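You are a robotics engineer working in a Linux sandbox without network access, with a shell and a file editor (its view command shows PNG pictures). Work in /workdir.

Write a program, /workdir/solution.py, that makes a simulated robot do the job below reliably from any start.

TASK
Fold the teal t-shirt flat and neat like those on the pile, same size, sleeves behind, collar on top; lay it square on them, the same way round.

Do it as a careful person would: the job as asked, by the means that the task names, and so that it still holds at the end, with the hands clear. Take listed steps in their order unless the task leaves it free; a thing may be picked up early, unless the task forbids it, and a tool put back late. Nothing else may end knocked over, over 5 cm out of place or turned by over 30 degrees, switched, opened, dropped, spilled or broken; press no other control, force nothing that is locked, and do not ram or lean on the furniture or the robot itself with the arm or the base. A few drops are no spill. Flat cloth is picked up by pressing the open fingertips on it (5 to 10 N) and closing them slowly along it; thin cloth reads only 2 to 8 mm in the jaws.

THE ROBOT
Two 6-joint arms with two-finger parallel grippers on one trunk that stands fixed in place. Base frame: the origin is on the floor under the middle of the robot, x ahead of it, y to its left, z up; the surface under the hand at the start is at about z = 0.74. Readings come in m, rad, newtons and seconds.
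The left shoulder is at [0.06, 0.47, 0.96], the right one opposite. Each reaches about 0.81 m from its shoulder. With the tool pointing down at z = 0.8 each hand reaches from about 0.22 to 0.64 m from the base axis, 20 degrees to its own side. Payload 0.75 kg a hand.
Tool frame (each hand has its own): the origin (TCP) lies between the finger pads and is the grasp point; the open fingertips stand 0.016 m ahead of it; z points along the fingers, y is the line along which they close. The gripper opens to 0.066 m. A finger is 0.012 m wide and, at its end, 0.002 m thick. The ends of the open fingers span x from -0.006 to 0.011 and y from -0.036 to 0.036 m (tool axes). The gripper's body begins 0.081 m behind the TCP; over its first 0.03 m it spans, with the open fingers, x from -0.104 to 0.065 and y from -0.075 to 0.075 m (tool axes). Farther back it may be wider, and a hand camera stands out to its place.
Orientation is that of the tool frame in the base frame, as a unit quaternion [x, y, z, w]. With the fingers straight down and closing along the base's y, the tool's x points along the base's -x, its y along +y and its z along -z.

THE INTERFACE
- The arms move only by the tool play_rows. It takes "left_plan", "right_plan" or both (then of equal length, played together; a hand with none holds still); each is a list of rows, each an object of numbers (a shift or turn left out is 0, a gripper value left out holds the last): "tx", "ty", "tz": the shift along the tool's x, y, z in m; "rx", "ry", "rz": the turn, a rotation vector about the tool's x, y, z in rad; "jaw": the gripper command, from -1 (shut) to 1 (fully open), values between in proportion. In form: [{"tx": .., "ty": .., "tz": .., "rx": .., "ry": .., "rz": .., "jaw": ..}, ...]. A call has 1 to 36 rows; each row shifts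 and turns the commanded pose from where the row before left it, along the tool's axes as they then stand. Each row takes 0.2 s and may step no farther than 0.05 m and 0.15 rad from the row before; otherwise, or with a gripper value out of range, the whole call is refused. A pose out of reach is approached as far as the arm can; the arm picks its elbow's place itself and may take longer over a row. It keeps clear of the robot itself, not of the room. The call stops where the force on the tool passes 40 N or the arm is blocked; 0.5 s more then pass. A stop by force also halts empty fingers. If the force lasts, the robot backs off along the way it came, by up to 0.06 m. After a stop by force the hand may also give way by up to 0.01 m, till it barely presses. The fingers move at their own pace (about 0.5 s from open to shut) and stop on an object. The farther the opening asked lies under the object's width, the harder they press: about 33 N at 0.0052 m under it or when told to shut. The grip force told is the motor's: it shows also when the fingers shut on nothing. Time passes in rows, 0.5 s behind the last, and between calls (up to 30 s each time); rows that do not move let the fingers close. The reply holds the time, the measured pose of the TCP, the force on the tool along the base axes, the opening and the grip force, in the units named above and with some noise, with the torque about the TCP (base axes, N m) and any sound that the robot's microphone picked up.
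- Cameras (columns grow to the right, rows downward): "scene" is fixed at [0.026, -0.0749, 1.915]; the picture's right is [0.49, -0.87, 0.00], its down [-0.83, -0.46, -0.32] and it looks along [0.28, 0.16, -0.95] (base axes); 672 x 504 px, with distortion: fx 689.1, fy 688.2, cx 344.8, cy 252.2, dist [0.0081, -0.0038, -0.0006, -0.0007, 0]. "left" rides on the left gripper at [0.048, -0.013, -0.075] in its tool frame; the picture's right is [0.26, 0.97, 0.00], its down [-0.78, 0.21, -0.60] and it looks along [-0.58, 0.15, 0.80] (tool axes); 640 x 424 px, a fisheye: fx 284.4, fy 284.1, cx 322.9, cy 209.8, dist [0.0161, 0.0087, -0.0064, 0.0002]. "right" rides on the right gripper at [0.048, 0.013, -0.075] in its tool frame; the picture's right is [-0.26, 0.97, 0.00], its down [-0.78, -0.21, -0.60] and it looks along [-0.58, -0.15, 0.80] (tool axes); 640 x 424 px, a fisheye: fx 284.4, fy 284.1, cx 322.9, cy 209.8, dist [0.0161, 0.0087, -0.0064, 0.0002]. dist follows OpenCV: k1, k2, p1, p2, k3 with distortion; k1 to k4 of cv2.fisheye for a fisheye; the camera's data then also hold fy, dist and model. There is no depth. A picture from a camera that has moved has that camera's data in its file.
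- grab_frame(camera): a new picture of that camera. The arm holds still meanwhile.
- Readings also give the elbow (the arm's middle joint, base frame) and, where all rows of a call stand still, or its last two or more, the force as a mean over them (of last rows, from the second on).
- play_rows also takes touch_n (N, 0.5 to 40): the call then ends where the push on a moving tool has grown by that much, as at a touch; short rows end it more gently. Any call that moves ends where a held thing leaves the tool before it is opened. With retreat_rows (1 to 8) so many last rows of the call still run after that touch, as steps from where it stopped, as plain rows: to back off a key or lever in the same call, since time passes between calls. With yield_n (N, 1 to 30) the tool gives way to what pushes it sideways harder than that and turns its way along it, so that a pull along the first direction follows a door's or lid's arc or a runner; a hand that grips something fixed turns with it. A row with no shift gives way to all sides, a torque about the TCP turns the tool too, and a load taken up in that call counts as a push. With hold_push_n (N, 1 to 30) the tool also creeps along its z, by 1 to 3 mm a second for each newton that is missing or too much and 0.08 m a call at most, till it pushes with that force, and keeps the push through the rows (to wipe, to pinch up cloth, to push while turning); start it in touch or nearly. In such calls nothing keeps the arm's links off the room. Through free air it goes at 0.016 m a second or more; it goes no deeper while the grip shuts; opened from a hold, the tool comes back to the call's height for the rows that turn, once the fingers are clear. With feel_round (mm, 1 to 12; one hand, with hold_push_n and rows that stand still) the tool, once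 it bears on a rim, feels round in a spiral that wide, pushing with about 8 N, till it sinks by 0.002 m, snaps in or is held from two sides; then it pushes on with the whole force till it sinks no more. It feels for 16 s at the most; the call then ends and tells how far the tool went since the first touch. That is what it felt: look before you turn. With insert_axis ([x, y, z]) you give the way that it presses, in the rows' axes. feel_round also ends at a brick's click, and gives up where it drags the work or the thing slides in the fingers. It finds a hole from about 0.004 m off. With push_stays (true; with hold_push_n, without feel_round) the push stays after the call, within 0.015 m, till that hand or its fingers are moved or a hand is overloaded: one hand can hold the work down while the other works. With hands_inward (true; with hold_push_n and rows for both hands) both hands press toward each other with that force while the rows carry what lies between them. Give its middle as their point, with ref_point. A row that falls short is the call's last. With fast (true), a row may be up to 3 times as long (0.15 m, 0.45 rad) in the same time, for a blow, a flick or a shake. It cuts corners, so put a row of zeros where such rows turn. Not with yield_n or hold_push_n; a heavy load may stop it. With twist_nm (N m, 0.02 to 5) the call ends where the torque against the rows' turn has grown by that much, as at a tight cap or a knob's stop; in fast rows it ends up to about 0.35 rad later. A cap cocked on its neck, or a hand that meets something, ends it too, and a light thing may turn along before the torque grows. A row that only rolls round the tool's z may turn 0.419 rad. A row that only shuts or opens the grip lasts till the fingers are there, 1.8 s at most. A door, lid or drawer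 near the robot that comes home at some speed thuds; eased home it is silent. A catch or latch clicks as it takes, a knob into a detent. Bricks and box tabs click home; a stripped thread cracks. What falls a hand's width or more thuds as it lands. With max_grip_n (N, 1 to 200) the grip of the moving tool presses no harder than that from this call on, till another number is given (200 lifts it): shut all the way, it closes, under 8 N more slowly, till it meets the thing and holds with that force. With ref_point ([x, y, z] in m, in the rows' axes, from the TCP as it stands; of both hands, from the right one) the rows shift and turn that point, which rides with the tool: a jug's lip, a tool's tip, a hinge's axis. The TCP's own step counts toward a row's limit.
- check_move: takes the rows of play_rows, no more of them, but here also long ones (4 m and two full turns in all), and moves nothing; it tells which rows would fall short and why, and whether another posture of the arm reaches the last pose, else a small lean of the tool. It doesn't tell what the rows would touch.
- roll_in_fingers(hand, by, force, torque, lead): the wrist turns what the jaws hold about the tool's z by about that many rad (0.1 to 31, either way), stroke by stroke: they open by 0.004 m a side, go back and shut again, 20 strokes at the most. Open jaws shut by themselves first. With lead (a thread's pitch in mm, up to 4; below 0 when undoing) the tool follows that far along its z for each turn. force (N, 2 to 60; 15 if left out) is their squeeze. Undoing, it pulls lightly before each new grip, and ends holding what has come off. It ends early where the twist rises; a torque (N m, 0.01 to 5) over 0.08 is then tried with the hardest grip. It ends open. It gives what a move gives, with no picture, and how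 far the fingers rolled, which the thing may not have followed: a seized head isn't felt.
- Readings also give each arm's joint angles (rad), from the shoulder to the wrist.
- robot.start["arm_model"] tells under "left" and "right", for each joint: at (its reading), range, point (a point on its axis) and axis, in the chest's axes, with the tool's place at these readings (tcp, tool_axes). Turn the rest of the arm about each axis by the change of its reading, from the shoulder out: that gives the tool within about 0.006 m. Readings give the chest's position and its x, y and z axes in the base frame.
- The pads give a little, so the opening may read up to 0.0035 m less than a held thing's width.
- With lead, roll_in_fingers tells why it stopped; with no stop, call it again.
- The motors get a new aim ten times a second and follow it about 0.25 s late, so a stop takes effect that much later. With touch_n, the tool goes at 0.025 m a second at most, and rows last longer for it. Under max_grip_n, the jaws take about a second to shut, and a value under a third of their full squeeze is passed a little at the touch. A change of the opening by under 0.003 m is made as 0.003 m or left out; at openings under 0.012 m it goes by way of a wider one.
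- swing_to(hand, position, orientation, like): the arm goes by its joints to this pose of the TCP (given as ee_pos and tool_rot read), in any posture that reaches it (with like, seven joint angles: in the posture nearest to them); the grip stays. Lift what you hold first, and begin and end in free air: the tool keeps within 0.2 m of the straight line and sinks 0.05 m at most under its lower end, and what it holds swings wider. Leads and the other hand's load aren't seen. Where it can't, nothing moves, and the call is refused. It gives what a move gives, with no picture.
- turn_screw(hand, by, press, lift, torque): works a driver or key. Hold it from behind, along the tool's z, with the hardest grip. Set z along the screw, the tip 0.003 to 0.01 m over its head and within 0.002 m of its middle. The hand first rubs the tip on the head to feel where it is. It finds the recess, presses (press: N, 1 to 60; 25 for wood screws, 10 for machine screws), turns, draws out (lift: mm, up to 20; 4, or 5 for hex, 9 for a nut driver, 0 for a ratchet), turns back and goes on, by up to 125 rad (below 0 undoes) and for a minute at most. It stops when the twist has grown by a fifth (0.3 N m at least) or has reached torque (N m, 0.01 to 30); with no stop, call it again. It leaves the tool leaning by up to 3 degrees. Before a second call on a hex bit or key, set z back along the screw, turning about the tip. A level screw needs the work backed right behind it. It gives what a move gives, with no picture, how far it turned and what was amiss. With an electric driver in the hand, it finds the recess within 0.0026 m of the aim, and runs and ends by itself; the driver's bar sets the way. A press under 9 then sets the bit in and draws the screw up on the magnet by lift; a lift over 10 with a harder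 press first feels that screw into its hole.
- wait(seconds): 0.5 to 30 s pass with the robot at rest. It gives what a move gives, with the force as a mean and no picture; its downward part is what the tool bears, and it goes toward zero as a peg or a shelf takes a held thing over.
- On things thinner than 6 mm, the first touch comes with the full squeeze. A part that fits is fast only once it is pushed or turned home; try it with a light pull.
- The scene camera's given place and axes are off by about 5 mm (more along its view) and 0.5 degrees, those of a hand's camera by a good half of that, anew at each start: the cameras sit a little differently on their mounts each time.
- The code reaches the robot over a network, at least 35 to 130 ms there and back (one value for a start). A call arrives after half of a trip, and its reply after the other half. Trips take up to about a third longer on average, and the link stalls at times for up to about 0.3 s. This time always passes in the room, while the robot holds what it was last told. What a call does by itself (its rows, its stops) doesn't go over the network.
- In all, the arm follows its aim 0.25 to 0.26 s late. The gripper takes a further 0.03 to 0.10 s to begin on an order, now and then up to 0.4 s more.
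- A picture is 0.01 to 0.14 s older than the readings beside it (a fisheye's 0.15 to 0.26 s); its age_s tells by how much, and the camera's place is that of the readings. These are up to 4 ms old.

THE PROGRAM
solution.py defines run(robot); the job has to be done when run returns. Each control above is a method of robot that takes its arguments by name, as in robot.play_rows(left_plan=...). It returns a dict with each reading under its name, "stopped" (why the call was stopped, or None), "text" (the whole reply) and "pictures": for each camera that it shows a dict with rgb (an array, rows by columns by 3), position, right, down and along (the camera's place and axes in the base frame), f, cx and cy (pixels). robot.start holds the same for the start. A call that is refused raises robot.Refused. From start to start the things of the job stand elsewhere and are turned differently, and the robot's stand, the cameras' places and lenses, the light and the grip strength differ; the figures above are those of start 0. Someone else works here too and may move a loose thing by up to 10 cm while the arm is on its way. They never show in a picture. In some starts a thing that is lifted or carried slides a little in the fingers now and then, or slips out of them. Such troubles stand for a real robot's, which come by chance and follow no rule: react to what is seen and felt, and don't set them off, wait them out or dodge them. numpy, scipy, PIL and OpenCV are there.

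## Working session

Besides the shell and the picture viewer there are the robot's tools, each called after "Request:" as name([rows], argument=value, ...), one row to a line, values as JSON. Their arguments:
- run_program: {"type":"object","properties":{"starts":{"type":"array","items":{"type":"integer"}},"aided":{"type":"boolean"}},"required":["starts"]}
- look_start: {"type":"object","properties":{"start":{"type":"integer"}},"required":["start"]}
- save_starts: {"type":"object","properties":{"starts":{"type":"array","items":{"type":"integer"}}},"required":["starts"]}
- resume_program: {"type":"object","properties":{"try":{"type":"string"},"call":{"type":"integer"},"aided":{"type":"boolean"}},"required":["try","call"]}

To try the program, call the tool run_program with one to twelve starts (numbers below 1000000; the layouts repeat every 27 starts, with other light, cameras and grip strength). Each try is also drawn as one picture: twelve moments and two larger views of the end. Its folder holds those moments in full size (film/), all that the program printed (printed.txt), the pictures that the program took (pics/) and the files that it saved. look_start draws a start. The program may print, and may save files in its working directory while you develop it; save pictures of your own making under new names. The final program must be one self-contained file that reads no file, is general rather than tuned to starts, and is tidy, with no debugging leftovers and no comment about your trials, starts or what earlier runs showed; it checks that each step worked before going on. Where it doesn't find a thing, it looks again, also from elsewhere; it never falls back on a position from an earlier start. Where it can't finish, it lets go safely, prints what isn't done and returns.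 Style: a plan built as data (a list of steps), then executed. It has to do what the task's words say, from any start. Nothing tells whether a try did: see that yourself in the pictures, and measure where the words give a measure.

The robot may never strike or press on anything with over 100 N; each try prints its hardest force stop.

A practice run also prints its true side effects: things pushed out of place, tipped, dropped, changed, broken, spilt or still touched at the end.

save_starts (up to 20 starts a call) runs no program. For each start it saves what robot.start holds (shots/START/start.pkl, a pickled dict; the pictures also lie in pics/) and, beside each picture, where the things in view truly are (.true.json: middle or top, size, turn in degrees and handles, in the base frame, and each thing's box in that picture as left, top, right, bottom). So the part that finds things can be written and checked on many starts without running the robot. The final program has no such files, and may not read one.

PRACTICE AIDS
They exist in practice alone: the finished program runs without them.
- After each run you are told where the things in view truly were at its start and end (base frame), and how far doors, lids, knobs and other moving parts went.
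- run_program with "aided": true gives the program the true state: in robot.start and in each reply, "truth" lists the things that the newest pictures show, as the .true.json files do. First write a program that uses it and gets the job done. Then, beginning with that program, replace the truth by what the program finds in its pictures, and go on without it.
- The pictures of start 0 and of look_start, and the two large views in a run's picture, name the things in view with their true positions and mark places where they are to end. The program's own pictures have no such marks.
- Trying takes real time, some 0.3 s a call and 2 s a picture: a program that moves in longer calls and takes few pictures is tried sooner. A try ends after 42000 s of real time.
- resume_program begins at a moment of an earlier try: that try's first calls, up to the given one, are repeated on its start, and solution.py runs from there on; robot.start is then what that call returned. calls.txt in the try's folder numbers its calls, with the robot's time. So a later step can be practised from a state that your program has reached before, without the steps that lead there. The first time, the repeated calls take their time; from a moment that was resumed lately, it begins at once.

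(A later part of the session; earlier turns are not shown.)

View /workdir/pics/grid0.png

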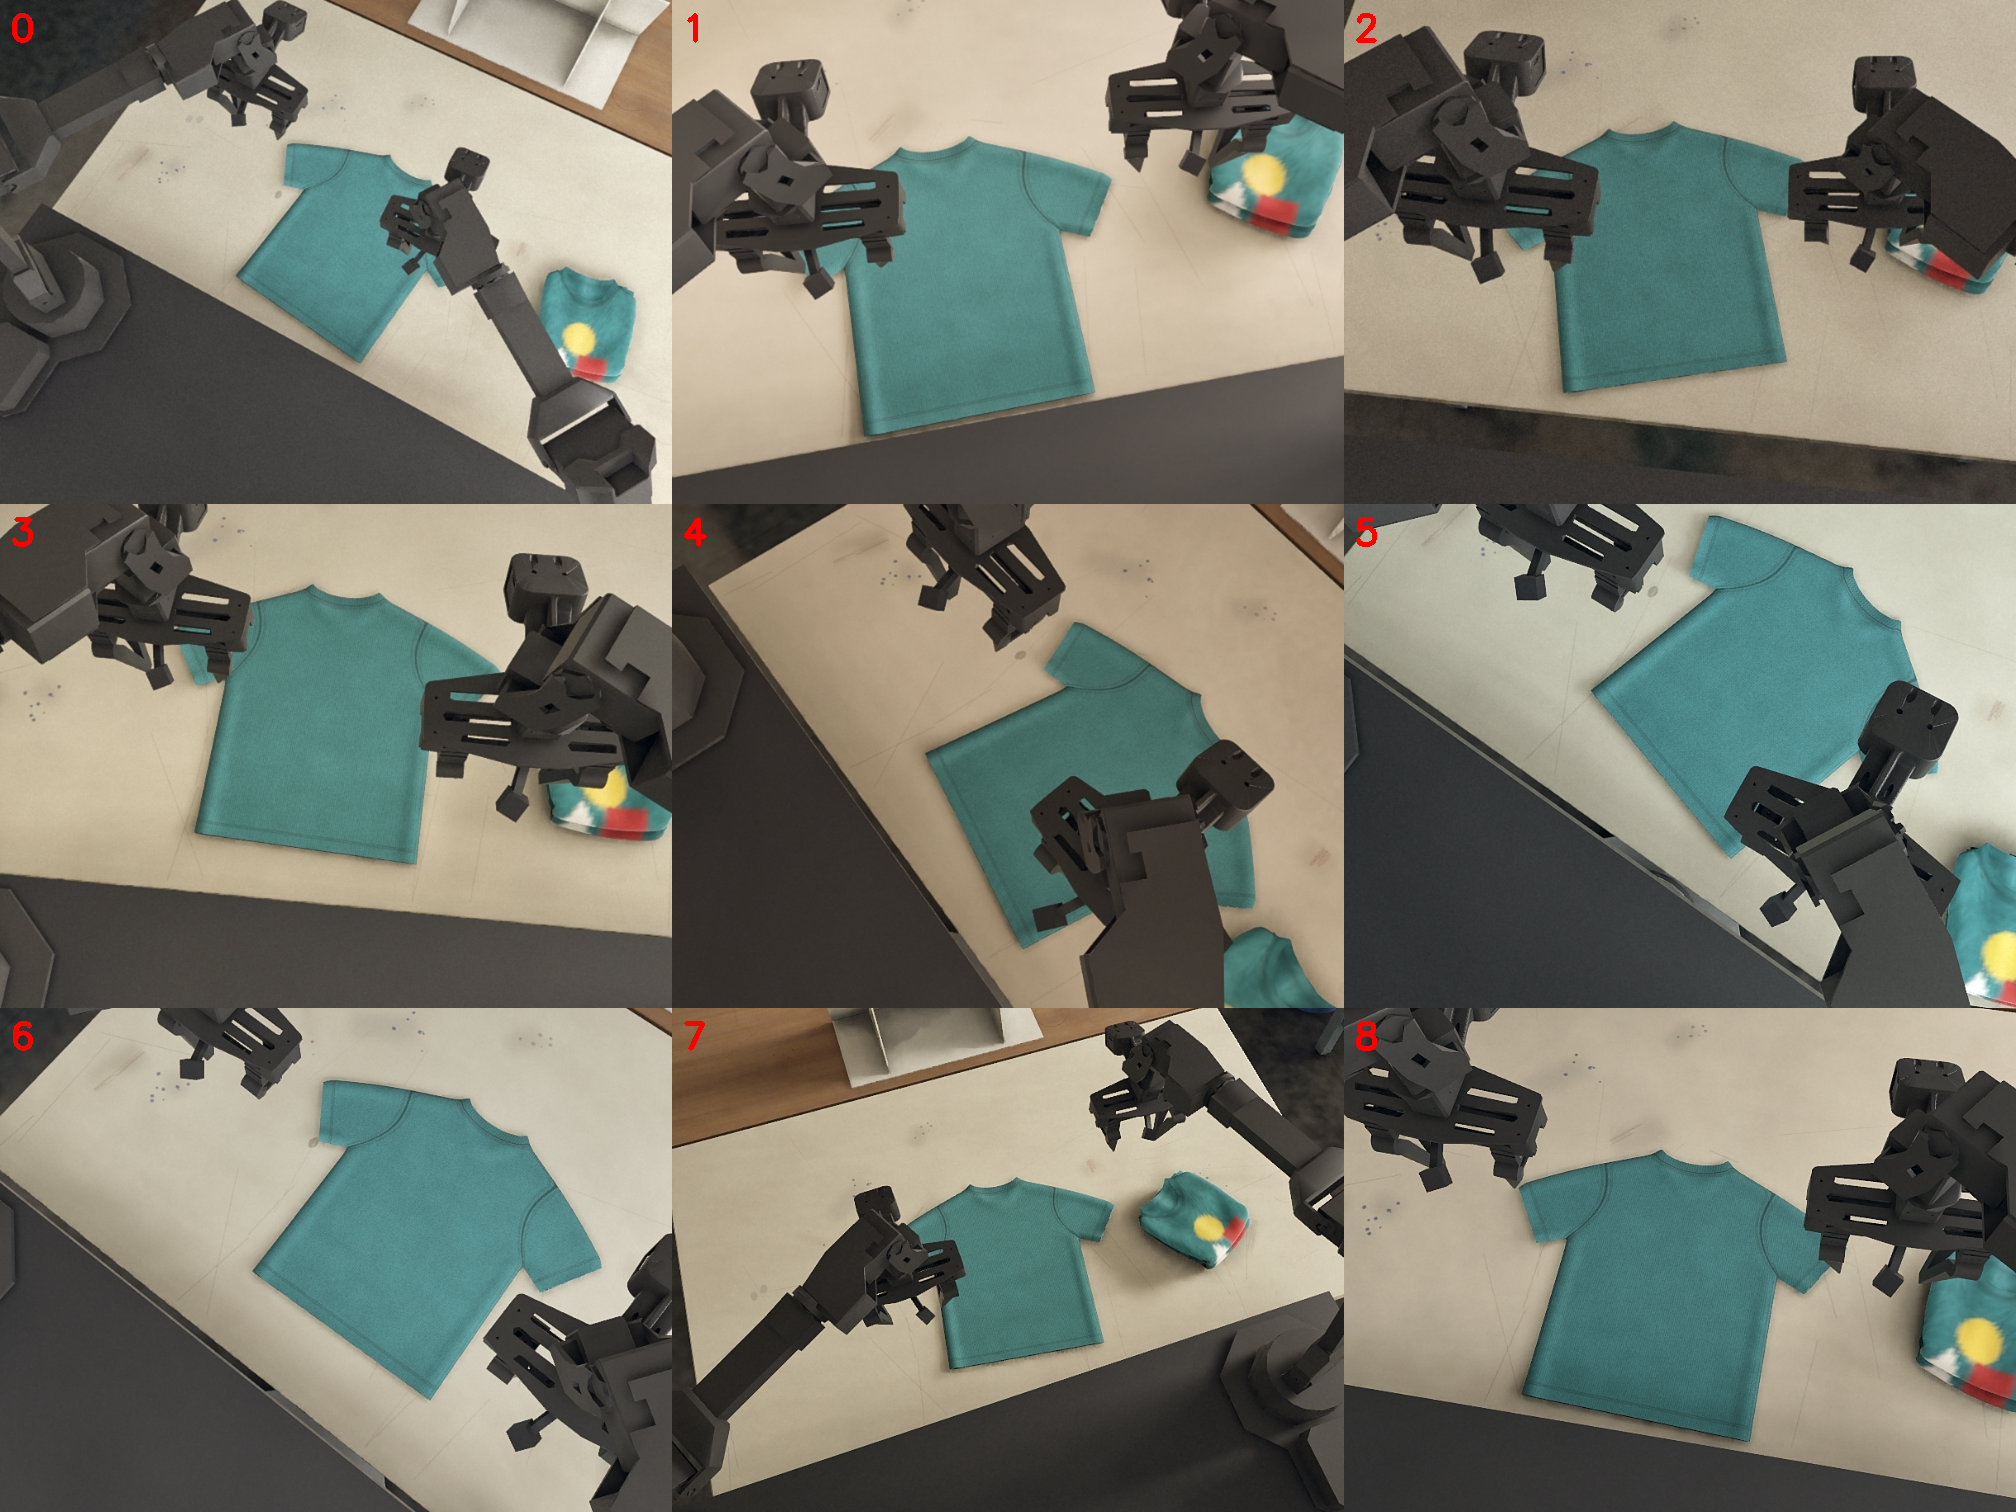

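View /workdir/pics/grid1.png

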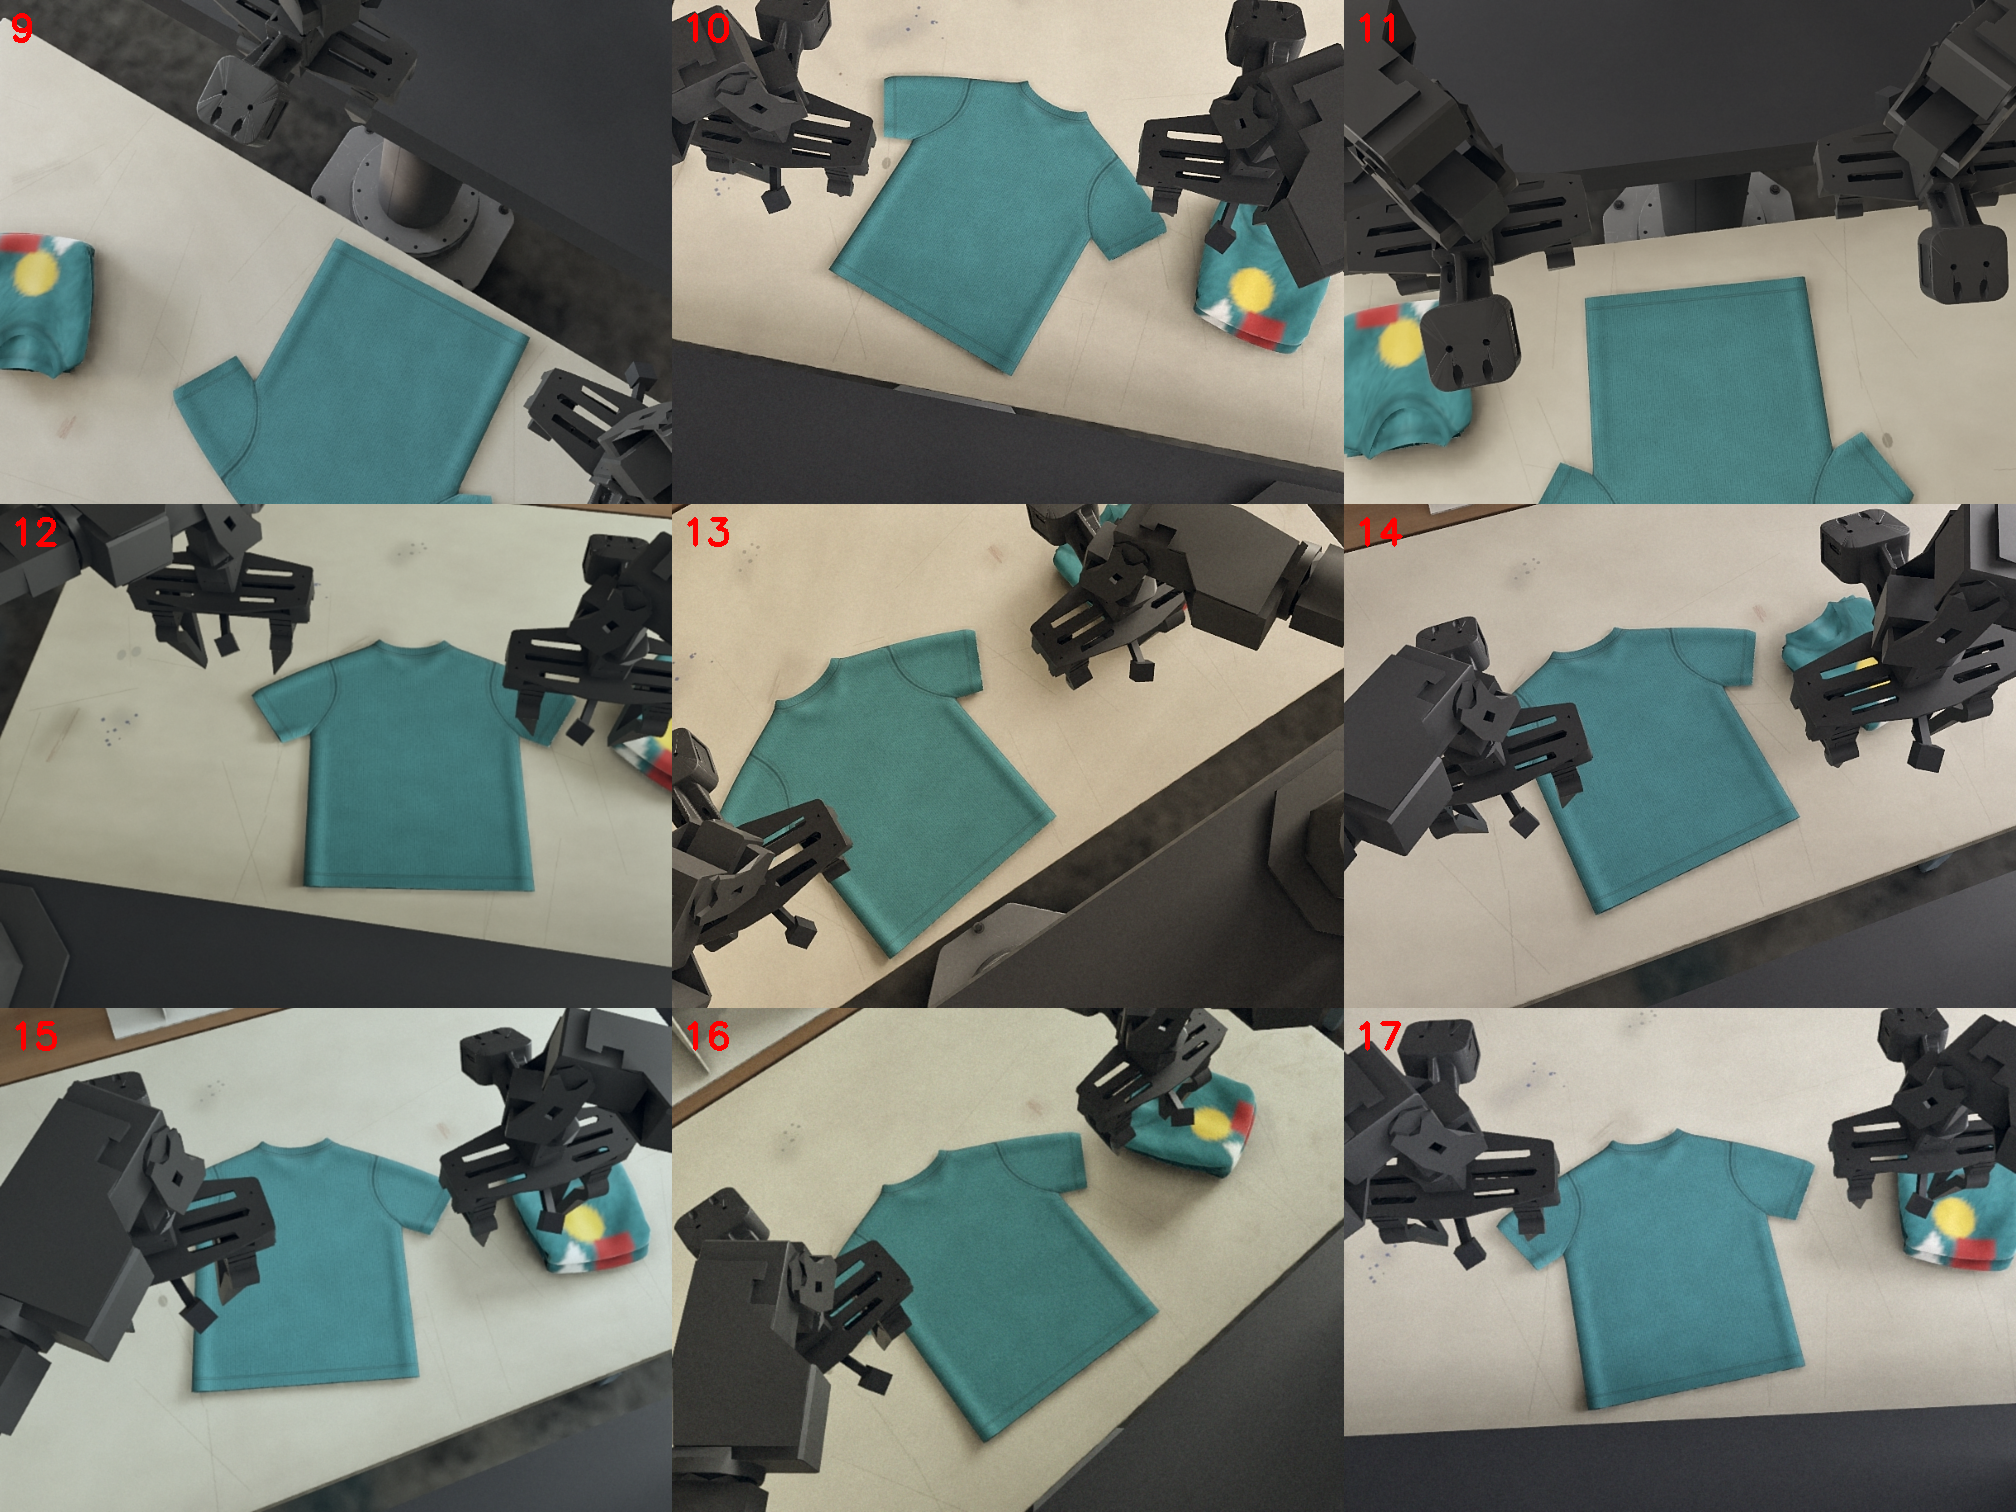

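View /workdir/pics/grid2.png

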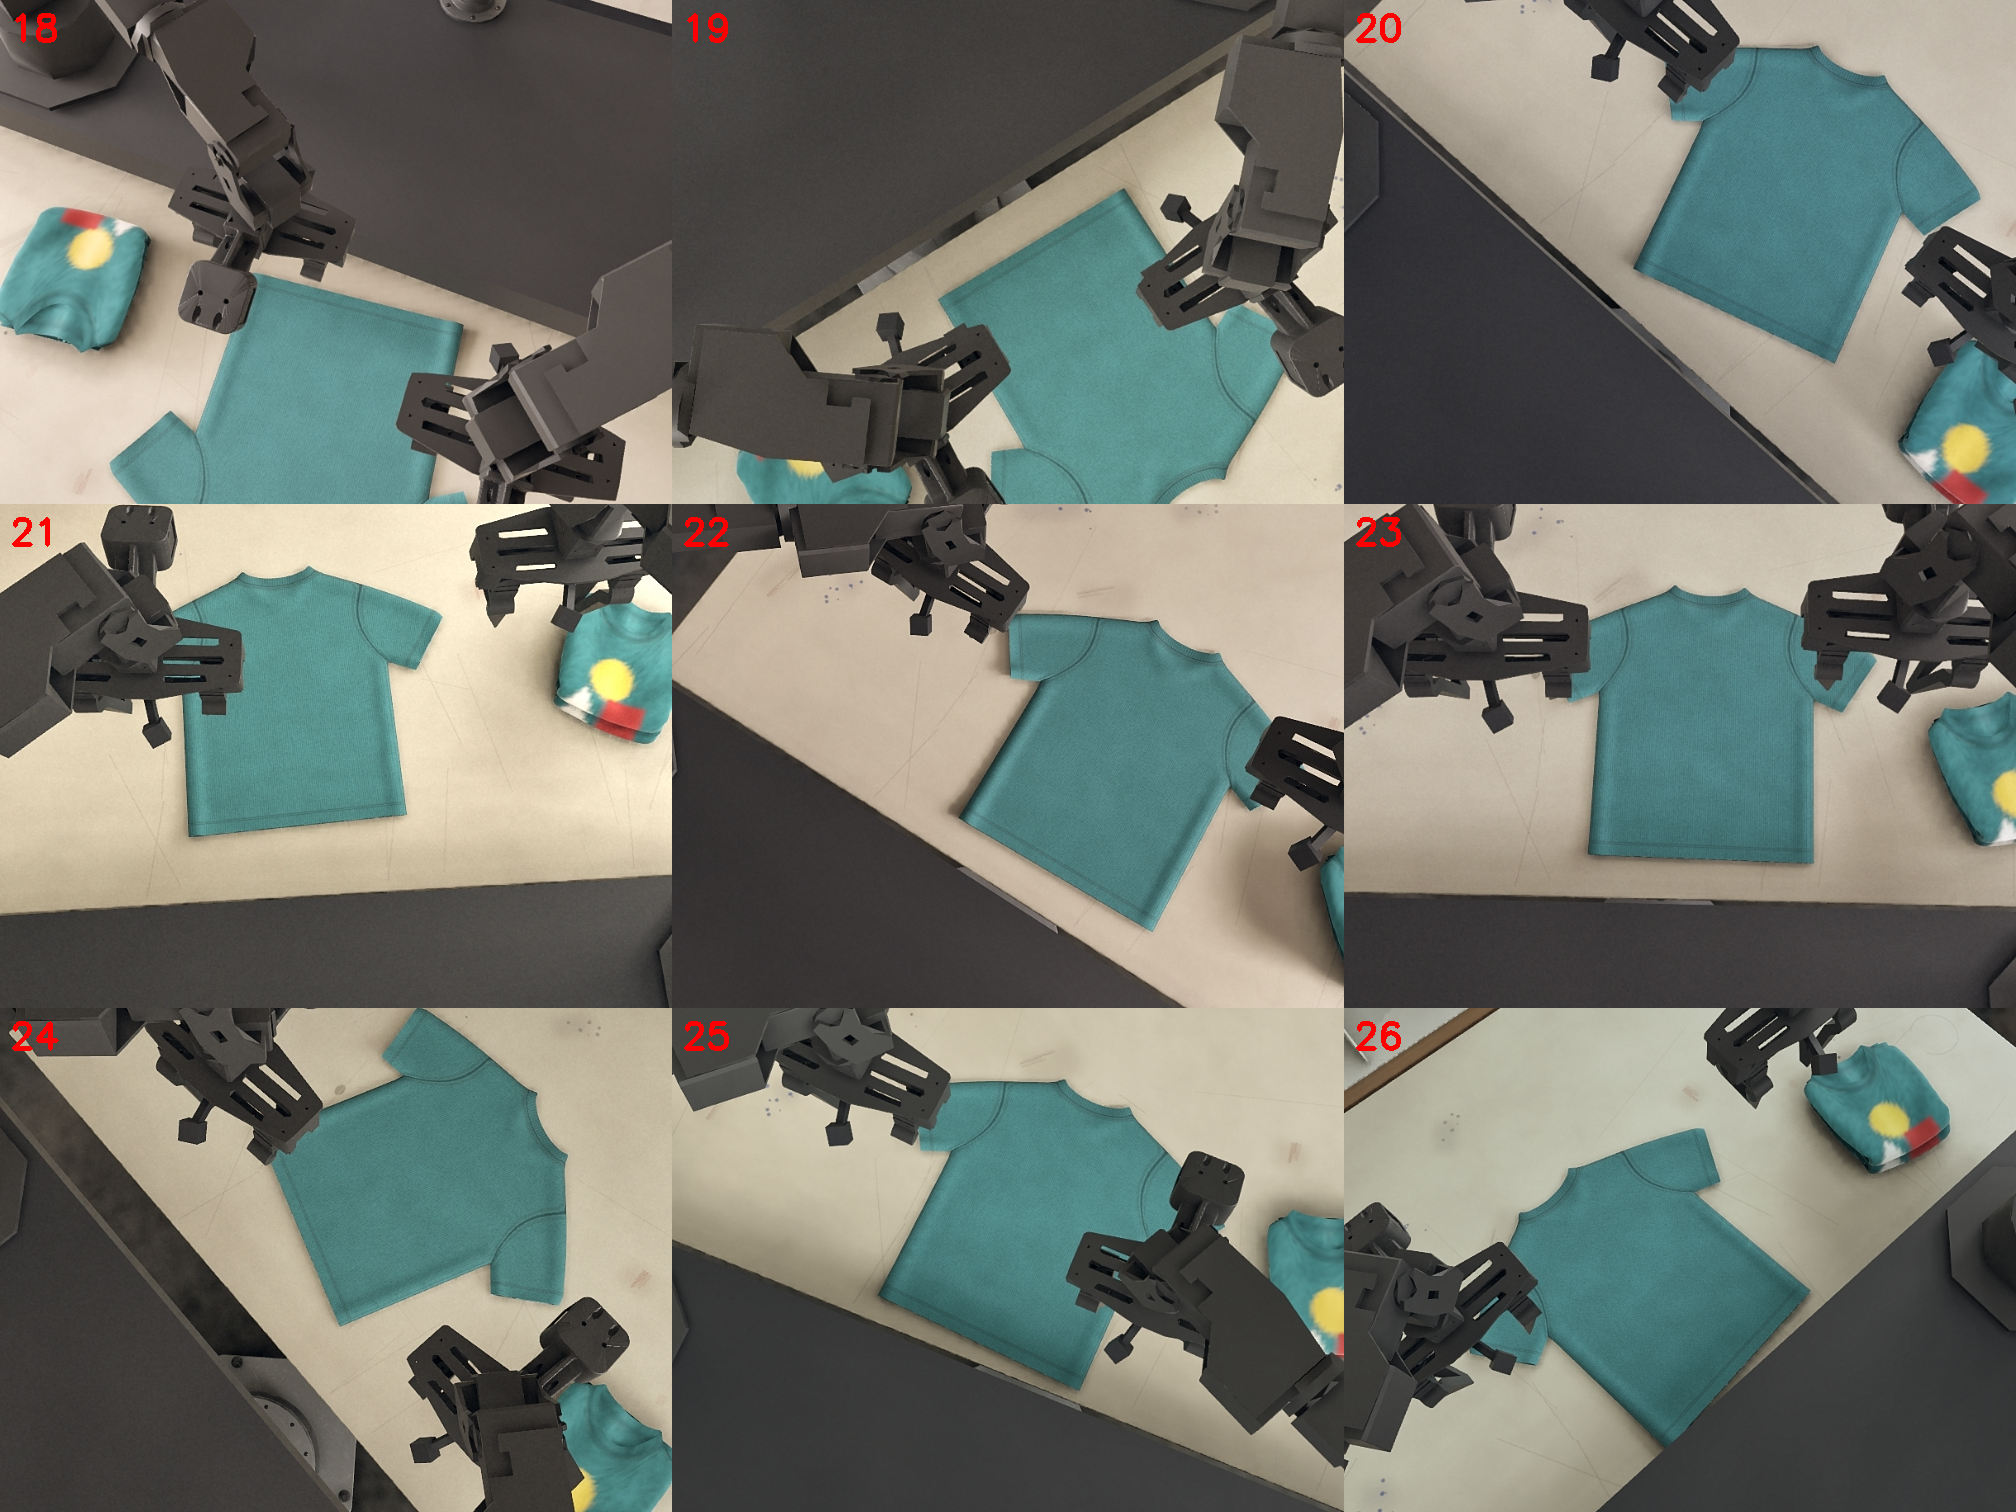

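```bash
cd /workdir; which gcc g++ cc clang; python3 --version; python3 -c "import matplotlib" ; python3 -c "import numba"; python3 -c "import mujoco"; mkdir -p dev; cat > dev/geo.py <<'EOF'
import numpy as np, cv2, pickle, json
def project(cam, P):
    P=np.asarray(P,float); d=P-np.asarray(cam['position'])
    x=d@np.asarray(cam['right']); y=d@np.asarray(cam['down']); z=d@np.asarray(cam['along'])
    k=cam['dist']
    if cam['model']=='fisheye':
        r=np.hypot(x,y)+1e-12; th=np.arctan2(r,z); t2=th*th
        s=th*(1+t2*(k[0]+t2*(k[1]+t2*(k[2]+t2*k[3]))))/r
        a,b=x*s,y*s
    else:
        z=np.maximum(z,1e-3); x=x/z;y=y/z;r2=x*x+y*y
        g=1+r2*(k[0]+r2*(k[1]+r2*k[4]))
        a=x*g+2*k[2]*x*y+k[3]*(r2+2*x*x); b=y*g+k[2]*(r2+2*y*y)+2*k[3]*x*y
    return np.stack([cam['f']*a+cam['cx'],cam['fy']*b+cam['cy']],-1)
def ortho(cam, c, yaw, z, half=(0.25,0.25), res=0.0005):
    # up = +u, left = +v
    us=np.arange(half[0],-half[0],-res); vs=np.arange(half[1],-half[1],-res)
    U,V=np.meshgrid(us,vs,indexing='ij')
    P=np.stack([c[0]+U*np.cos(yaw)-V*np.sin(yaw), c[1]+U*np.sin(yaw)+V*np.cos(yaw), np.full_like(U,z)],-1)
    m=project(cam,P).astype(np.float32)
    return cv2.remap(cam['rgb'],m[...,0],m[...,1],cv2.INTER_CUBIC)
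def grid(im,half,res,step=0.05):
    im=im.copy()
    for k in range(-20,21):
        r=int(round((half[0]-k*step)/res)); c=int(round((half[1]-k*step)/res))
        o=im.copy()
        cv2.line(o,(0,r),(im.shape[1],r),(255,0,0),1); cv2.line(o,(c,0),(c,im.shape[0]),(255,0,0),1)
        im=cv2.addWeighted(im,0.6,o,0.4,0)
        cv2.putText(im,'%.2f'%(k*step),(0,r-2),0,0.4,(0,0,0),1); cv2.putText(im,'%.2f'%(k*step),(c+2,12),0,0.4,(0,0,0),1)
    return im
def load(i):
    return pickle.load(open(f'/workdir/shots/{i}/start.pkl','rb')), json.load(open(f'/workdir/shots/{i}/pics/000_scene.true.json'))['things']
EOF
cd dev; python3 -c "
from geo import *
s,t=load(6); o=np.array(t[0]['own_corners']); h=(o[0]+o[1])/2; d=o[1]-o[0]; yaw=np.arctan2(d[1],d[0])-np.pi/2
c=h[:2]+0.15*np.array([np.cos(yaw),np.sin(yaw)])
a=grid(ortho(s['pictures']['scene'],c,yaw,0.743),(0.25,0.25),0.0005)
ims=[]
for i in (18,26,7,0):
    s,t=load(i); p=t[1]
    ims.append(grid(ortho(s['pictures']['scene'],p['centre'],np.radians(p['yaw']+90),0.772,(0.125,0.125)),(0.125,0.125),0.0005))
b=np.vstack([np.hstack(ims[:2]),np.hstack(ims[2:])])
cv2.imwrite('../pics/shape.png',np.hstack([a,b])[...,::-1])
for i in range(27):
    s,t=load(i); c=s['pictures']['scene']; print(i,c['position'],c['along'],c['f'],c['rgb'].shape, s['chest position'], s['left_ee_pos'], s['right_ee_pos'])
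"
```

```text
Python 3.13.15
0 [ 0.026  -0.0749  1.915 ] [ 0.2813  0.1578 -0.9466] 689.1 (504, 672, 3) [0.0002, -0.0, 0.9601] [0.3986, 0.2748, 1.0512] [0.3507, -0.0302, 0.9951]
1 [0.1146 0.0132 1.5579] [ 0.3054 -0.0529 -0.9508] 689.1 (504, 672, 3) [-0.0002, 0.0001, 0.9601] [0.3276, 0.1304, 0.994] [0.3716, -0.1887, 0.9775]
2 [0.1191 0.0122 1.555 ] [ 0.3778  0.0374 -0.9251] 689.1 (504, 672, 3) [-0.0001, 0.0002, 0.9599] [0.3115, 0.1659, 1.0584] [0.3948, -0.1308, 0.9685]
3 [0.1275 0.074  1.5622] [ 0.2852  0.0284 -0.958 ] 689.1 (504, 672, 3) [0.0, 0.0001, 0.96] [0.3746, 0.248, 0.976] [0.2851, -0.0429, 1.045]
4 [ 0.1808 -0.0646  1.5583] [ 0.2064  0.2688 -0.9408] 689.1 (504, 672, 3) [-0.0, -0.0002, 0.9599] [0.3586, 0.2137, 1.0439] [0.2854, -0.0409, 1.017]
5 [0.2281 0.0146 1.5872] [ 0.1123  0.0789 -0.9905] 689.1 (504, 672, 3) [0.0, -0.0001, 0.9602] [0.3586, 0.2133, 1.0516] [0.2774, -0.0747, 1.0398]
6 [ 0.2072 -0.012   1.5889] [ 0.1808  0.1386 -0.9737] 689.1 (504, 672, 3) [0.0001, -0.0, 0.9599] [0.4101, 0.2802, 0.9751] [0.3243, -0.1375, 1.025]
7 [-0.0646  0.0111  1.8959] [ 0.3925 -0.1348 -0.9098] 689.1 (504, 672, 3) [-0.0, -0.0001, 0.96] [0.2848, 0.0458, 1.0413] [0.4513, -0.3435, 1.0226]
8 [ 0.0777 -0.0088  1.5536] [ 0.367   0.0588 -0.9284] 689.1 (504, 672, 3) [-0.0, 0.0, 0.9599] [0.3543, 0.2211, 1.0273] [0.3241, -0.1389, 1.0169]
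9 [0.504  0.1356 1.5939] [-0.2041 -0.1282 -0.9705] 689.1 (504, 672, 3) [0.0001, -0.0, 0.96] [0.4069, 0.3182, 0.9674] [0.2852, -0.041, 1.0497]
10 [ 0.1736 -0.147   1.5933] [ 0.2202  0.0432 -0.9745] 689.1 (504, 672, 3) [0.0, -0.0, 0.9598] [0.3437, 0.0765, 1.0135] [0.3713, -0.275, 1.0585]
11 [ 0.5439 -0.0826  1.5569] [-0.3229  0.0394 -0.9456] 689.1 (504, 672, 3) [-0.0, 0.0001, 0.9599] [0.3362, 0.1066, 1.0215] [0.3577, -0.2145, 1.0486]
12 [0.0183 0.0736 1.5284] [ 0.4493  0.0683 -0.8908] 689.1 (504, 672, 3) [0.0002, 0.0001, 0.9601] [0.3753, 0.2357, 0.9913] [0.3423, -0.0833, 0.9892]
13 [ 0.2301 -0.1171  1.5764] [ 0.1687 -0.1139 -0.9791] 656.6 (504, 672, 3) [-0.0, 0.0002, 0.9599] [0.3494, 0.0436, 1.0062] [0.3708, -0.3133, 0.9851]
14 [0.1051 0.1354 1.5397] [ 0.4019 -0.1448 -0.9042] 689.1 (504, 672, 3) [0.0001, 0.0, 0.9602] [0.3583, 0.2139, 0.976] [0.2787, -0.0736, 1.0657]
15 [0.11   0.1925 1.5407] [ 0.4217 -0.1554 -0.8933] 689.1 (504, 672, 3) [-0.0, -0.0, 0.9599] [0.3424, 0.2387, 1.0726] [0.3482, -0.0546, 1.0001]
16 [0.1657 0.1885 1.5574] [ 0.2835 -0.2442 -0.9274] 689.1 (504, 672, 3) [0.0001, -0.0001, 0.9601] [0.3587, 0.2145, 1.0238] [0.3847, -0.159, 0.9667]
17 [1.0210e-01 5.0000e-04 1.5752e+00] [ 0.3175 -0.0159 -0.9481] 689.1 (504, 672, 3) [0.0, -0.0001, 0.96] [0.3154, 0.1599, 1.0597] [0.3619, -0.2076, 0.9917]
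18 [0.5007 0.1016 1.5426] [-0.3755 -0.1519 -0.9143] 689.1 (504, 672, 3) [-0.0, 0.0001, 0.96] [0.3793, 0.1739, 0.9716] [0.2806, -0.0659, 0.9458]
19 [ 0.3608 -0.0197  1.5799] [-0.1388  0.0878 -0.9864] 689.1 (504, 672, 3) [0.0001, 0.0002, 0.96] [0.3807, 0.1694, 0.9864] [0.3392, -0.095, 0.9793]
20 [0.2218 0.0224 1.5853] [ 0.0855  0.0774 -0.9933] 689.1 (504, 672, 3) [-0.0001, 0.0001, 0.9601] [0.3678, 0.1961, 1.0245] [0.3874, -0.1528, 0.9686]
21 [ 0.1335 -0.0483  1.5853] [ 0.2585 -0.0138 -0.9659] 689.1 (504, 672, 3) [-0.0001, 0.0003, 0.9602] [0.3386, 0.0999, 1.0185] [0.4108, -0.2353, 1.0235]
22 [ 0.1647 -0.0364  1.5909] [ 0.1898  0.1194 -0.9745] 689.1 (504, 672, 3) [0.0001, 0.0001, 0.9601] [0.3781, 0.1761, 0.9667] [0.3641, -0.2021, 1.0337]
23 [ 0.1555 -0.0647  1.5682] [ 0.24    0.005  -0.9708] 689.1 (504, 672, 3) [0.0, 0.0, 0.9599] [0.3418, 0.0867, 1.0398] [0.3605, -0.2102, 1.0394]
24 [0.2723 0.0054 1.5964] [ 0.1106  0.1236 -0.9861] 689.1 (504, 672, 3) [-0.0, -0.0, 0.9601] [0.3525, 0.2237, 1.0297] [0.3381, -0.0974, 0.9778]
25 [0.1714 0.0188 1.5706] [ 0.1841  0.0744 -0.9801] 689.1 (504, 672, 3) [-0.0001, -0.0, 0.9599] [0.3508, 0.2271, 0.9935] [0.28, -0.0634, 0.9456]
26 [0.1136 0.018  1.5852] [ 0.2515 -0.2211 -0.9423] 689.1 (504, 672, 3) [0.0, 0.0001, 0.96] [0.3449, 0.0687, 0.9662] [0.3436, -0.2911, 1.0531]which: no gcc in (/usr/local/sbin:/usr/local/bin:/usr/sbin:/usr/bin:/sbin:/bin)
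which: no g++ in (/usr/local/sbin:/usr/local/bin:/usr/sbin:/usr/bin:/sbin:/bin)
which: no cc in (/usr/local/sbin:/usr/local/bin:/usr/sbin:/usr/bin:/sbin:/bin)
which: no clang in (/usr/local/sbin:/usr/local/bin:/usr/sbin:/usr/bin:/sbin:/bin)
Traceback (most recent call last):
  File "<string>", line 1, in <module>
    import matplotlib
ModuleNotFoundError: No module named 'matplotlib'
Traceback (most recent call last):
  File "<string>", line 1, in <module>
    import numba
ModuleNotFoundError: No module named 'numba'
```

View /workdir/pics/shape.png

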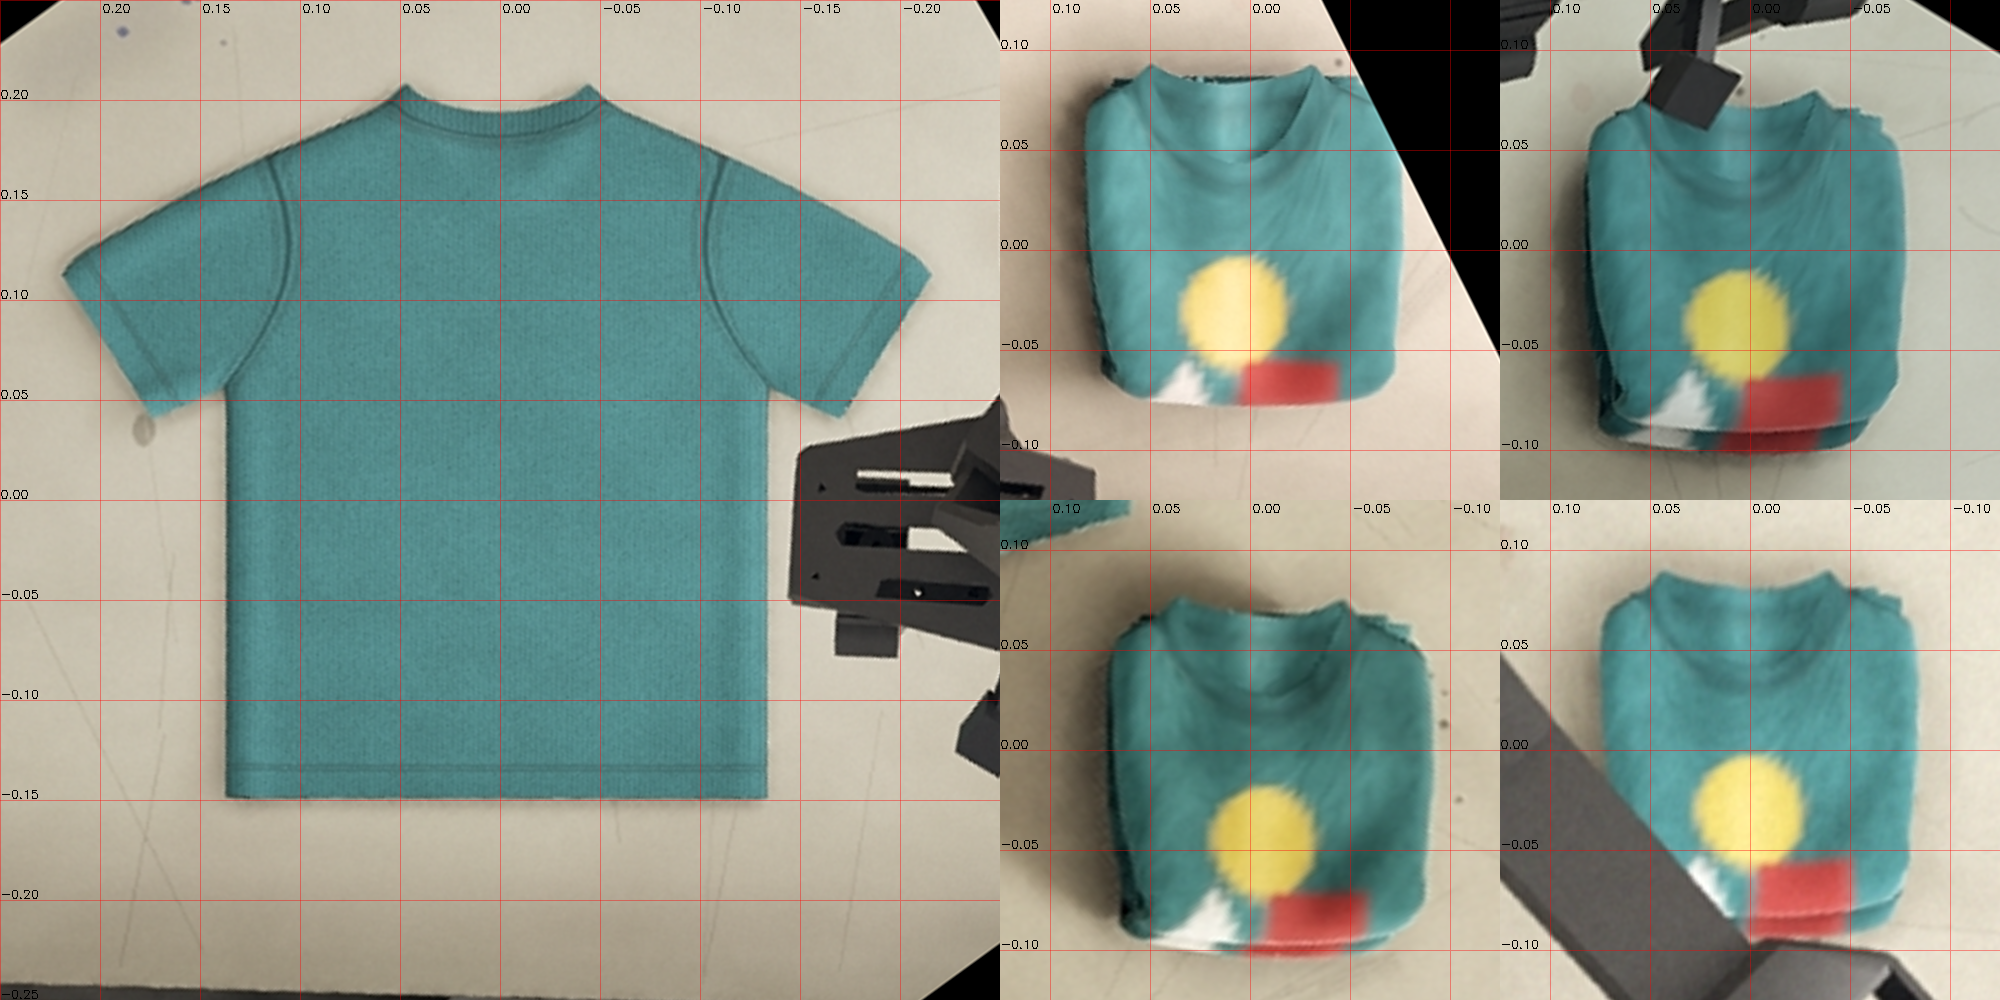

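Request:
look_start(start=1)

```text
clock: 0.0
left_ee_pos: [0.3276, 0.1304, 0.994]
left_tool_rot: [0.001, 1.0, 0.005, -0.005]
left_contact_force: [-0.4, 0.6, -0.3]
left_ft_torque: [0.03, 0.02, -0.01]
left_gripper_width: 0.0659
left_grip_force: 0.0
left_joint angles: [0.902, 0.272, 0.0, 1.429, 0.002, 1.456, 0.899]
left_elbow: [0.1461, 0.362, 1.2329]
right_ee_pos: [0.3716, -0.1887, 0.9775]
right_tool_rot: [-0.002, 1.0, -0.005, -0.005]
right_contact_force: [0.4, -0.3, -0.4]
right_ft_torque: [0.03, 0.03, 0.03]
right_gripper_width: 0.0659
right_grip_force: 0.1
right_joint angles: [0.735, 0.239, 0.0, 1.534, 0.0, 1.384, 0.73]
right_elbow: [0.1562, -0.3841, 1.2369]
chest position: [-0.0002, 0.0001, 0.9601]
chest axes: [[1.0, 0.0, 0.0], [0.0, 1.0, 0.0], [0.0, 0.0, 1.0]]
pictures: runs/003_start1/pics/000_scene.png, runs/003_start1/pics/000_right.png, runs/003_start1/pics/000_left.png
```

```bash
cd /workdir/dev; cat > lib0.py <<'EOF'
import numpy as np, cv2, time, pickle
from scipy.spatial.transform import Rotation as Rot, Slerp
np.set_printoptions(precision=4, suppress=True, linewidth=200)
HANDS=('left','right')
SH={'left':np.array([0.06,0.47,0.96]),'right':np.array([0.06,-0.47,0.96])}
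TABLE=0.74
def tool(yaw=0.0, tilt=0.0, roll=0.0):
    """fingers down, heading yaw (deg), leaning toward heading by tilt (about tool y), roll about heading"""
    R0=np.array([[-1,0,0],[0,1,0],[0,0,-1.]])
    return Rot.from_euler('ZYX',[yaw,-tilt,roll],degrees=True).as_matrix()@R0
class Bot:
    def __init__(s,robot):
        s.r=robot; s.last=robot.start; s.n=0; s.t0=time.time()
        s.cmd={h:s.pose(h) for h in HANDS}
        s.log=[]
    def pose(s,h):
        return np.array(s.last[h+'_ee_pos']), Rot.from_quat(s.last[h+'_tool_rot']).as_matrix()
    def show(s,tag,hands=HANDS):
        L=s.last
        for h in hands:
            p,R=s.pose(h); cp,cR=s.cmd[h]
            print(f"{tag:14s} t={L['clock']:.1f} real={time.time()-s.t0:.0f} {h[0]} p={p} dp={(p-cp)*1000} dr={np.degrees(Rot.from_matrix(R@cR.T).as_rotvec()).round(1)} F={L[h+'_contact_force']} w={L[h+'_gripper_width']} g={L[h+'_grip_force']} stop={L['stopped']}")
    def rows(s,h,path):
        p,R=s.cmd[h]; out=[]
        for q,Q,j in path:
            t=R.T@(q-p); r=Rot.from_matrix(R.T@Q).as_rotvec()
            row=dict(tx=t[0],ty=t[1],tz=t[2],rx=r[0],ry=r[1],rz=r[2])
            if j is not None: row['jaw']=j
            out.append({k:float(v) for k,v in row.items()}); p,R=q,Q
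        return out
    def play(s,paths,tag='',**kw):
        n=max(len(v) for v in paths.values())
        for a in range(0,n,36):
            plans={}
            for h,v in paths.items():
                v=v+[v[-1]]*(n-len(v))
                plans[h+'_plan']=s.rows(h,v[a:a+36]); s.cmd[h]=v[a:a+36][-1][:2]
            s.last=s.r.play_rows(**plans,**kw)
            s.show(tag,list(paths))
            extra=[l for l in s.last['text'].split('\n') if not l.startswith(('left_','right_','clock','chest','pictures','truth'))]
            if extra: print('     |',' | '.join(extra)[:600])
            if s.last['stopped']: break
        return s.last
    def line(s,a,b,n=None,step=0.03,turn=0.12,jaw=None):
        (p,R),(q,Q)=a,b
        rv=Rot.from_matrix(R.T@Q).as_rotvec()
        n=n or max(1,int(np.ceil(max(np.linalg.norm(q-p)/step,np.linalg.norm(rv)/turn))))
        return [(p+(q-p)*k/n,R@Rot.from_rotvec(rv*k/n).as_matrix(),jaw) for k in range(1,n+1)]
    def go(s,goals,tag='go',step=0.03,jaw=None,**kw):
        goals={h:(np.array(g[0],float),s.cmd[h][1] if g[1] is None else g[1]) for h,g in goals.items()}
        n=max(len(s.line(s.cmd[h],g,step=step)) for h,g in goals.items())
        return s.play({h:s.line(s.cmd[h],g,n,jaw=jaw) for h,g in goals.items()},tag,**kw)
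    def still(s,hands,jaws,tag='still',**kw):
        return s.play({h:[(*s.cmd[h],j) for j in jaws] for h in hands},tag,**kw)
    def sync(s,h):
        s.cmd[h]=s.pose(h)
    def pic(s,cam,name=None):
        r=s.r.grab_frame(camera=cam); s.n+=1
        p=r['pictures'][cam]
        pickle.dump((p,{k:v for k,v in r.items() if k!='pictures'}),open(f'p{s.n:02d}_{name or ""}_{cam}.pkl','wb'))
        if 'truth' in r:
            for t in r['truth']:
                if t['name']=='teal t-shirt': print('   truth',name,{k:v for k,v in t.items() if k not in('box','name','corners')})
        return p
EOF
cat > e1.py <<'EOF'
def run(robot):
    b=Bot(robot)
    print(list(robot.start.keys()))
    b.go({'left':([0.35,0.36,0.95],tool()),'right':([0.30,-0.36,0.95],tool())},'away')
    print(b.last['text']); print(list(b.last['pictures']))
    b.still(HANDS,[None]*2); b.still(HANDS,[None]*2)
    b.pic('scene','a')
    R=tool(0)
    b.go({'left':([0.45,0.205,0.80],R)},'over')
    b.pic('left','over')
    for z in (0.775,0.765,0.76,0.755,0.75,0.745):
        b.go({'left':([0.45,0.205,z],R)},'down%.3f'%z,step=0.005)
    b.pic('left','down'); b.pic('scene','down')
    b.still(['left'],list(np.linspace(0.8,-1,10))+[-1,-1],'close',hold_push_n=7)
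    print(b.last['text'])
    b.pic('left','closed');b.pic('scene','closed')
    b.go({'left':([0.45,0.19,0.83],R)},'lift',step=0.015)
    b.pic('left','lift');b.pic('scene','lift')
    b.go({'left':([0.45,0.08,0.87],R)},'arc',step=0.015)
    b.pic('right','arc');b.pic('scene','arc')
    b.go({'left':([0.45,-0.0,0.78],R)},'arc2',step=0.015)
    b.pic('scene','arc2')
    b.still(['left'],[0,0,0],'open')
    b.go({'left':([0.45,0.0,0.88],R)},'up')
    b.go({'left':([0.35,0.36,0.95],R)},'away')
    b.pic('scene','end')
EOF
cat lib0.py e1.py > ../solution.py
```

```text
(no output)
```

Request:
run_program(starts=[1], aided=true)

```text
start 1: the program ran to its end; ended at 31 s after 29 calls; force stops 0; side effects: none; picture: runs/004_start1/film.png
truly, at the start (base frame, m): teal t-shirt middle [0.375, 0.033, 0.742], its own corners (two of the hem, then the upper outer ends) [[0.194, -0.104, 0.742], [0.191, 0.165, 0.745], [0.46, 0.243, 0.743], [0.465, -0.175, 0.743]], the middle of its top edge [0.535, 0.035, 0.742], 100% lying open; folded teal t-shirt middle [0.444, -0.388, 0.77], turned -122.0 degrees; folded teal t-shirt middle [0.436, -0.393, 0.75], turned -124.0 degrees
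truly, at the end (base frame, m): teal t-shirt middle [0.38, 0.012, 0.747], its own corners (two of the hem, then the upper outer ends) [[0.201, -0.09, 0.743], [0.25, 0.168, 0.744], [0.446, 0.017, 0.756], [0.477, -0.157, 0.743]], the middle of its top edge [0.534, 0.057, 0.742], 74% lying open; folded teal t-shirt middle [0.444, -0.388, 0.77], turned -122.0 degrees; folded teal t-shirt middle [0.436, -0.393, 0.75], turned -124.0 degrees
.99, 'neck': [0.533, 0.058, 0.742]}
   truth lift {'centre': [0.377, 0.044, 0.752], 'top_z': 0.825, 'own_corners': [[0.202, -0.095, 0.743], [0.194, 0.174, 0.744], [0.449, 0.198, 0.802], [0.477, -0.156, 0.743]], 'lies_open': 0.99, 'neck': [0.533, 0.058, 0.742]}
arc            t=22.3 real=78 l p=[0.45   0.0783 0.8748] dp=[ 0.  -1.7  4.8] dr=[0.  0.3 0.1] F=[-5.8, 5.9, -0.3] w=0.003 g=33.3 stop=None
     | left joints allow a turn about the tool's z of: [3.84, -2.269]
   truth arc {'centre': [0.381, 0.025, 0.762], 'top_z': 0.876, 'own_corners': [[0.201, -0.09, 0.743], [0.234, 0.176, 0.747], [0.45, 0.083, 0.854], [0.477, -0.157, 0.742]], 'lies_open': 0.78, 'neck': [0.534, 0.057, 0.742]}
   truth arc {'centre': [0.381, 0.025, 0.762], 'top_z': 0.876, 'own_corners': [[0.201, -0.09, 0.743], [0.234, 0.175, 0.747], [0.45, 0.083, 0.854], [0.477, -0.157, 0.742]], 'lies_open': 0.78, 'neck': [0.534, 0.057, 0.742]}
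arc2           t=24.8 real=91 l p=[0.4445 0.0118 0.7841] dp=[-5.5 11.8  4.1] dr=[ 0.9  0.9 -0.3] F=[6.6, -8.6, -3.0] w=0.003 g=32.8 stop=None
     | left hand out of reach, approached as far as the arm can: row 8 (row 8: joint 2 at its end (1 is at the shoulder); short by 0.004 m and 0.0 rad) | left joints allow a turn about the tool's z of: [3.84, -2.094]
   truth arc2 {'centre': [0.38, 0.012, 0.747], 'top_z': 0.782, 'own_corners': [[0.201, -0.09, 0.743], [0.25, 0.168, 0.744], [0.44, 0.012, 0.76], [0.477, -0.157, 0.743]], 'lies_open': 0.74, 'neck': [0.534, 0.057, 0.742]}
open           t=26.2 real=99 l p=[0.4505 0.0124 0.7949] dp=[ 0.5 12.4 14.9] dr=[0.2 0.2 0.2] F=[-3.6, 4.4, -0.8] w=0.033 g=0.0 stop=None
     | left joints allow a turn about the tool's z of: [3.84, -2.094]
up             t=27.2 real=100 l p=[0.4478 0.0129 0.8249] dp=[ -2.2  12.9 -55.1] dr=[ 0.6  0.6 -0.1] F=[-1.6, 1.6, -1.0] w=0.033 g=0.1 stop=None
     | left hand out of reach, approached as far as the arm can: row 2 (row 2: joint 2 at its end (1 is at the shoulder); short by 0.012 m and 0.0 rad) | left joints allow a turn about the tool's z of: [3.84, -2.094]
away           t=30.5 real=101 l p=[0.3497 0.3694 0.9   ] dp=[ -0.3   9.4 -50. ] dr=[-0.7  0.1 -0.1] F=[3.7, -0.9, -1.4] w=0.033 g=0.0 stop=None
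     | left joints allow a turn about the tool's z of: [3.316, -2.618]
   truth end {'centre': [0.38, 0.012, 0.747], 'top_z': 0.783, 'own_corners': [[0.201, -0.09, 0.743], [0.25, 0.168, 0.744], [0.446, 0.017, 0.756], [0.477, -0.157, 0.743]], 'lies_open': 0.74, 'neck': [0.534, 0.057, 0.742]}
```

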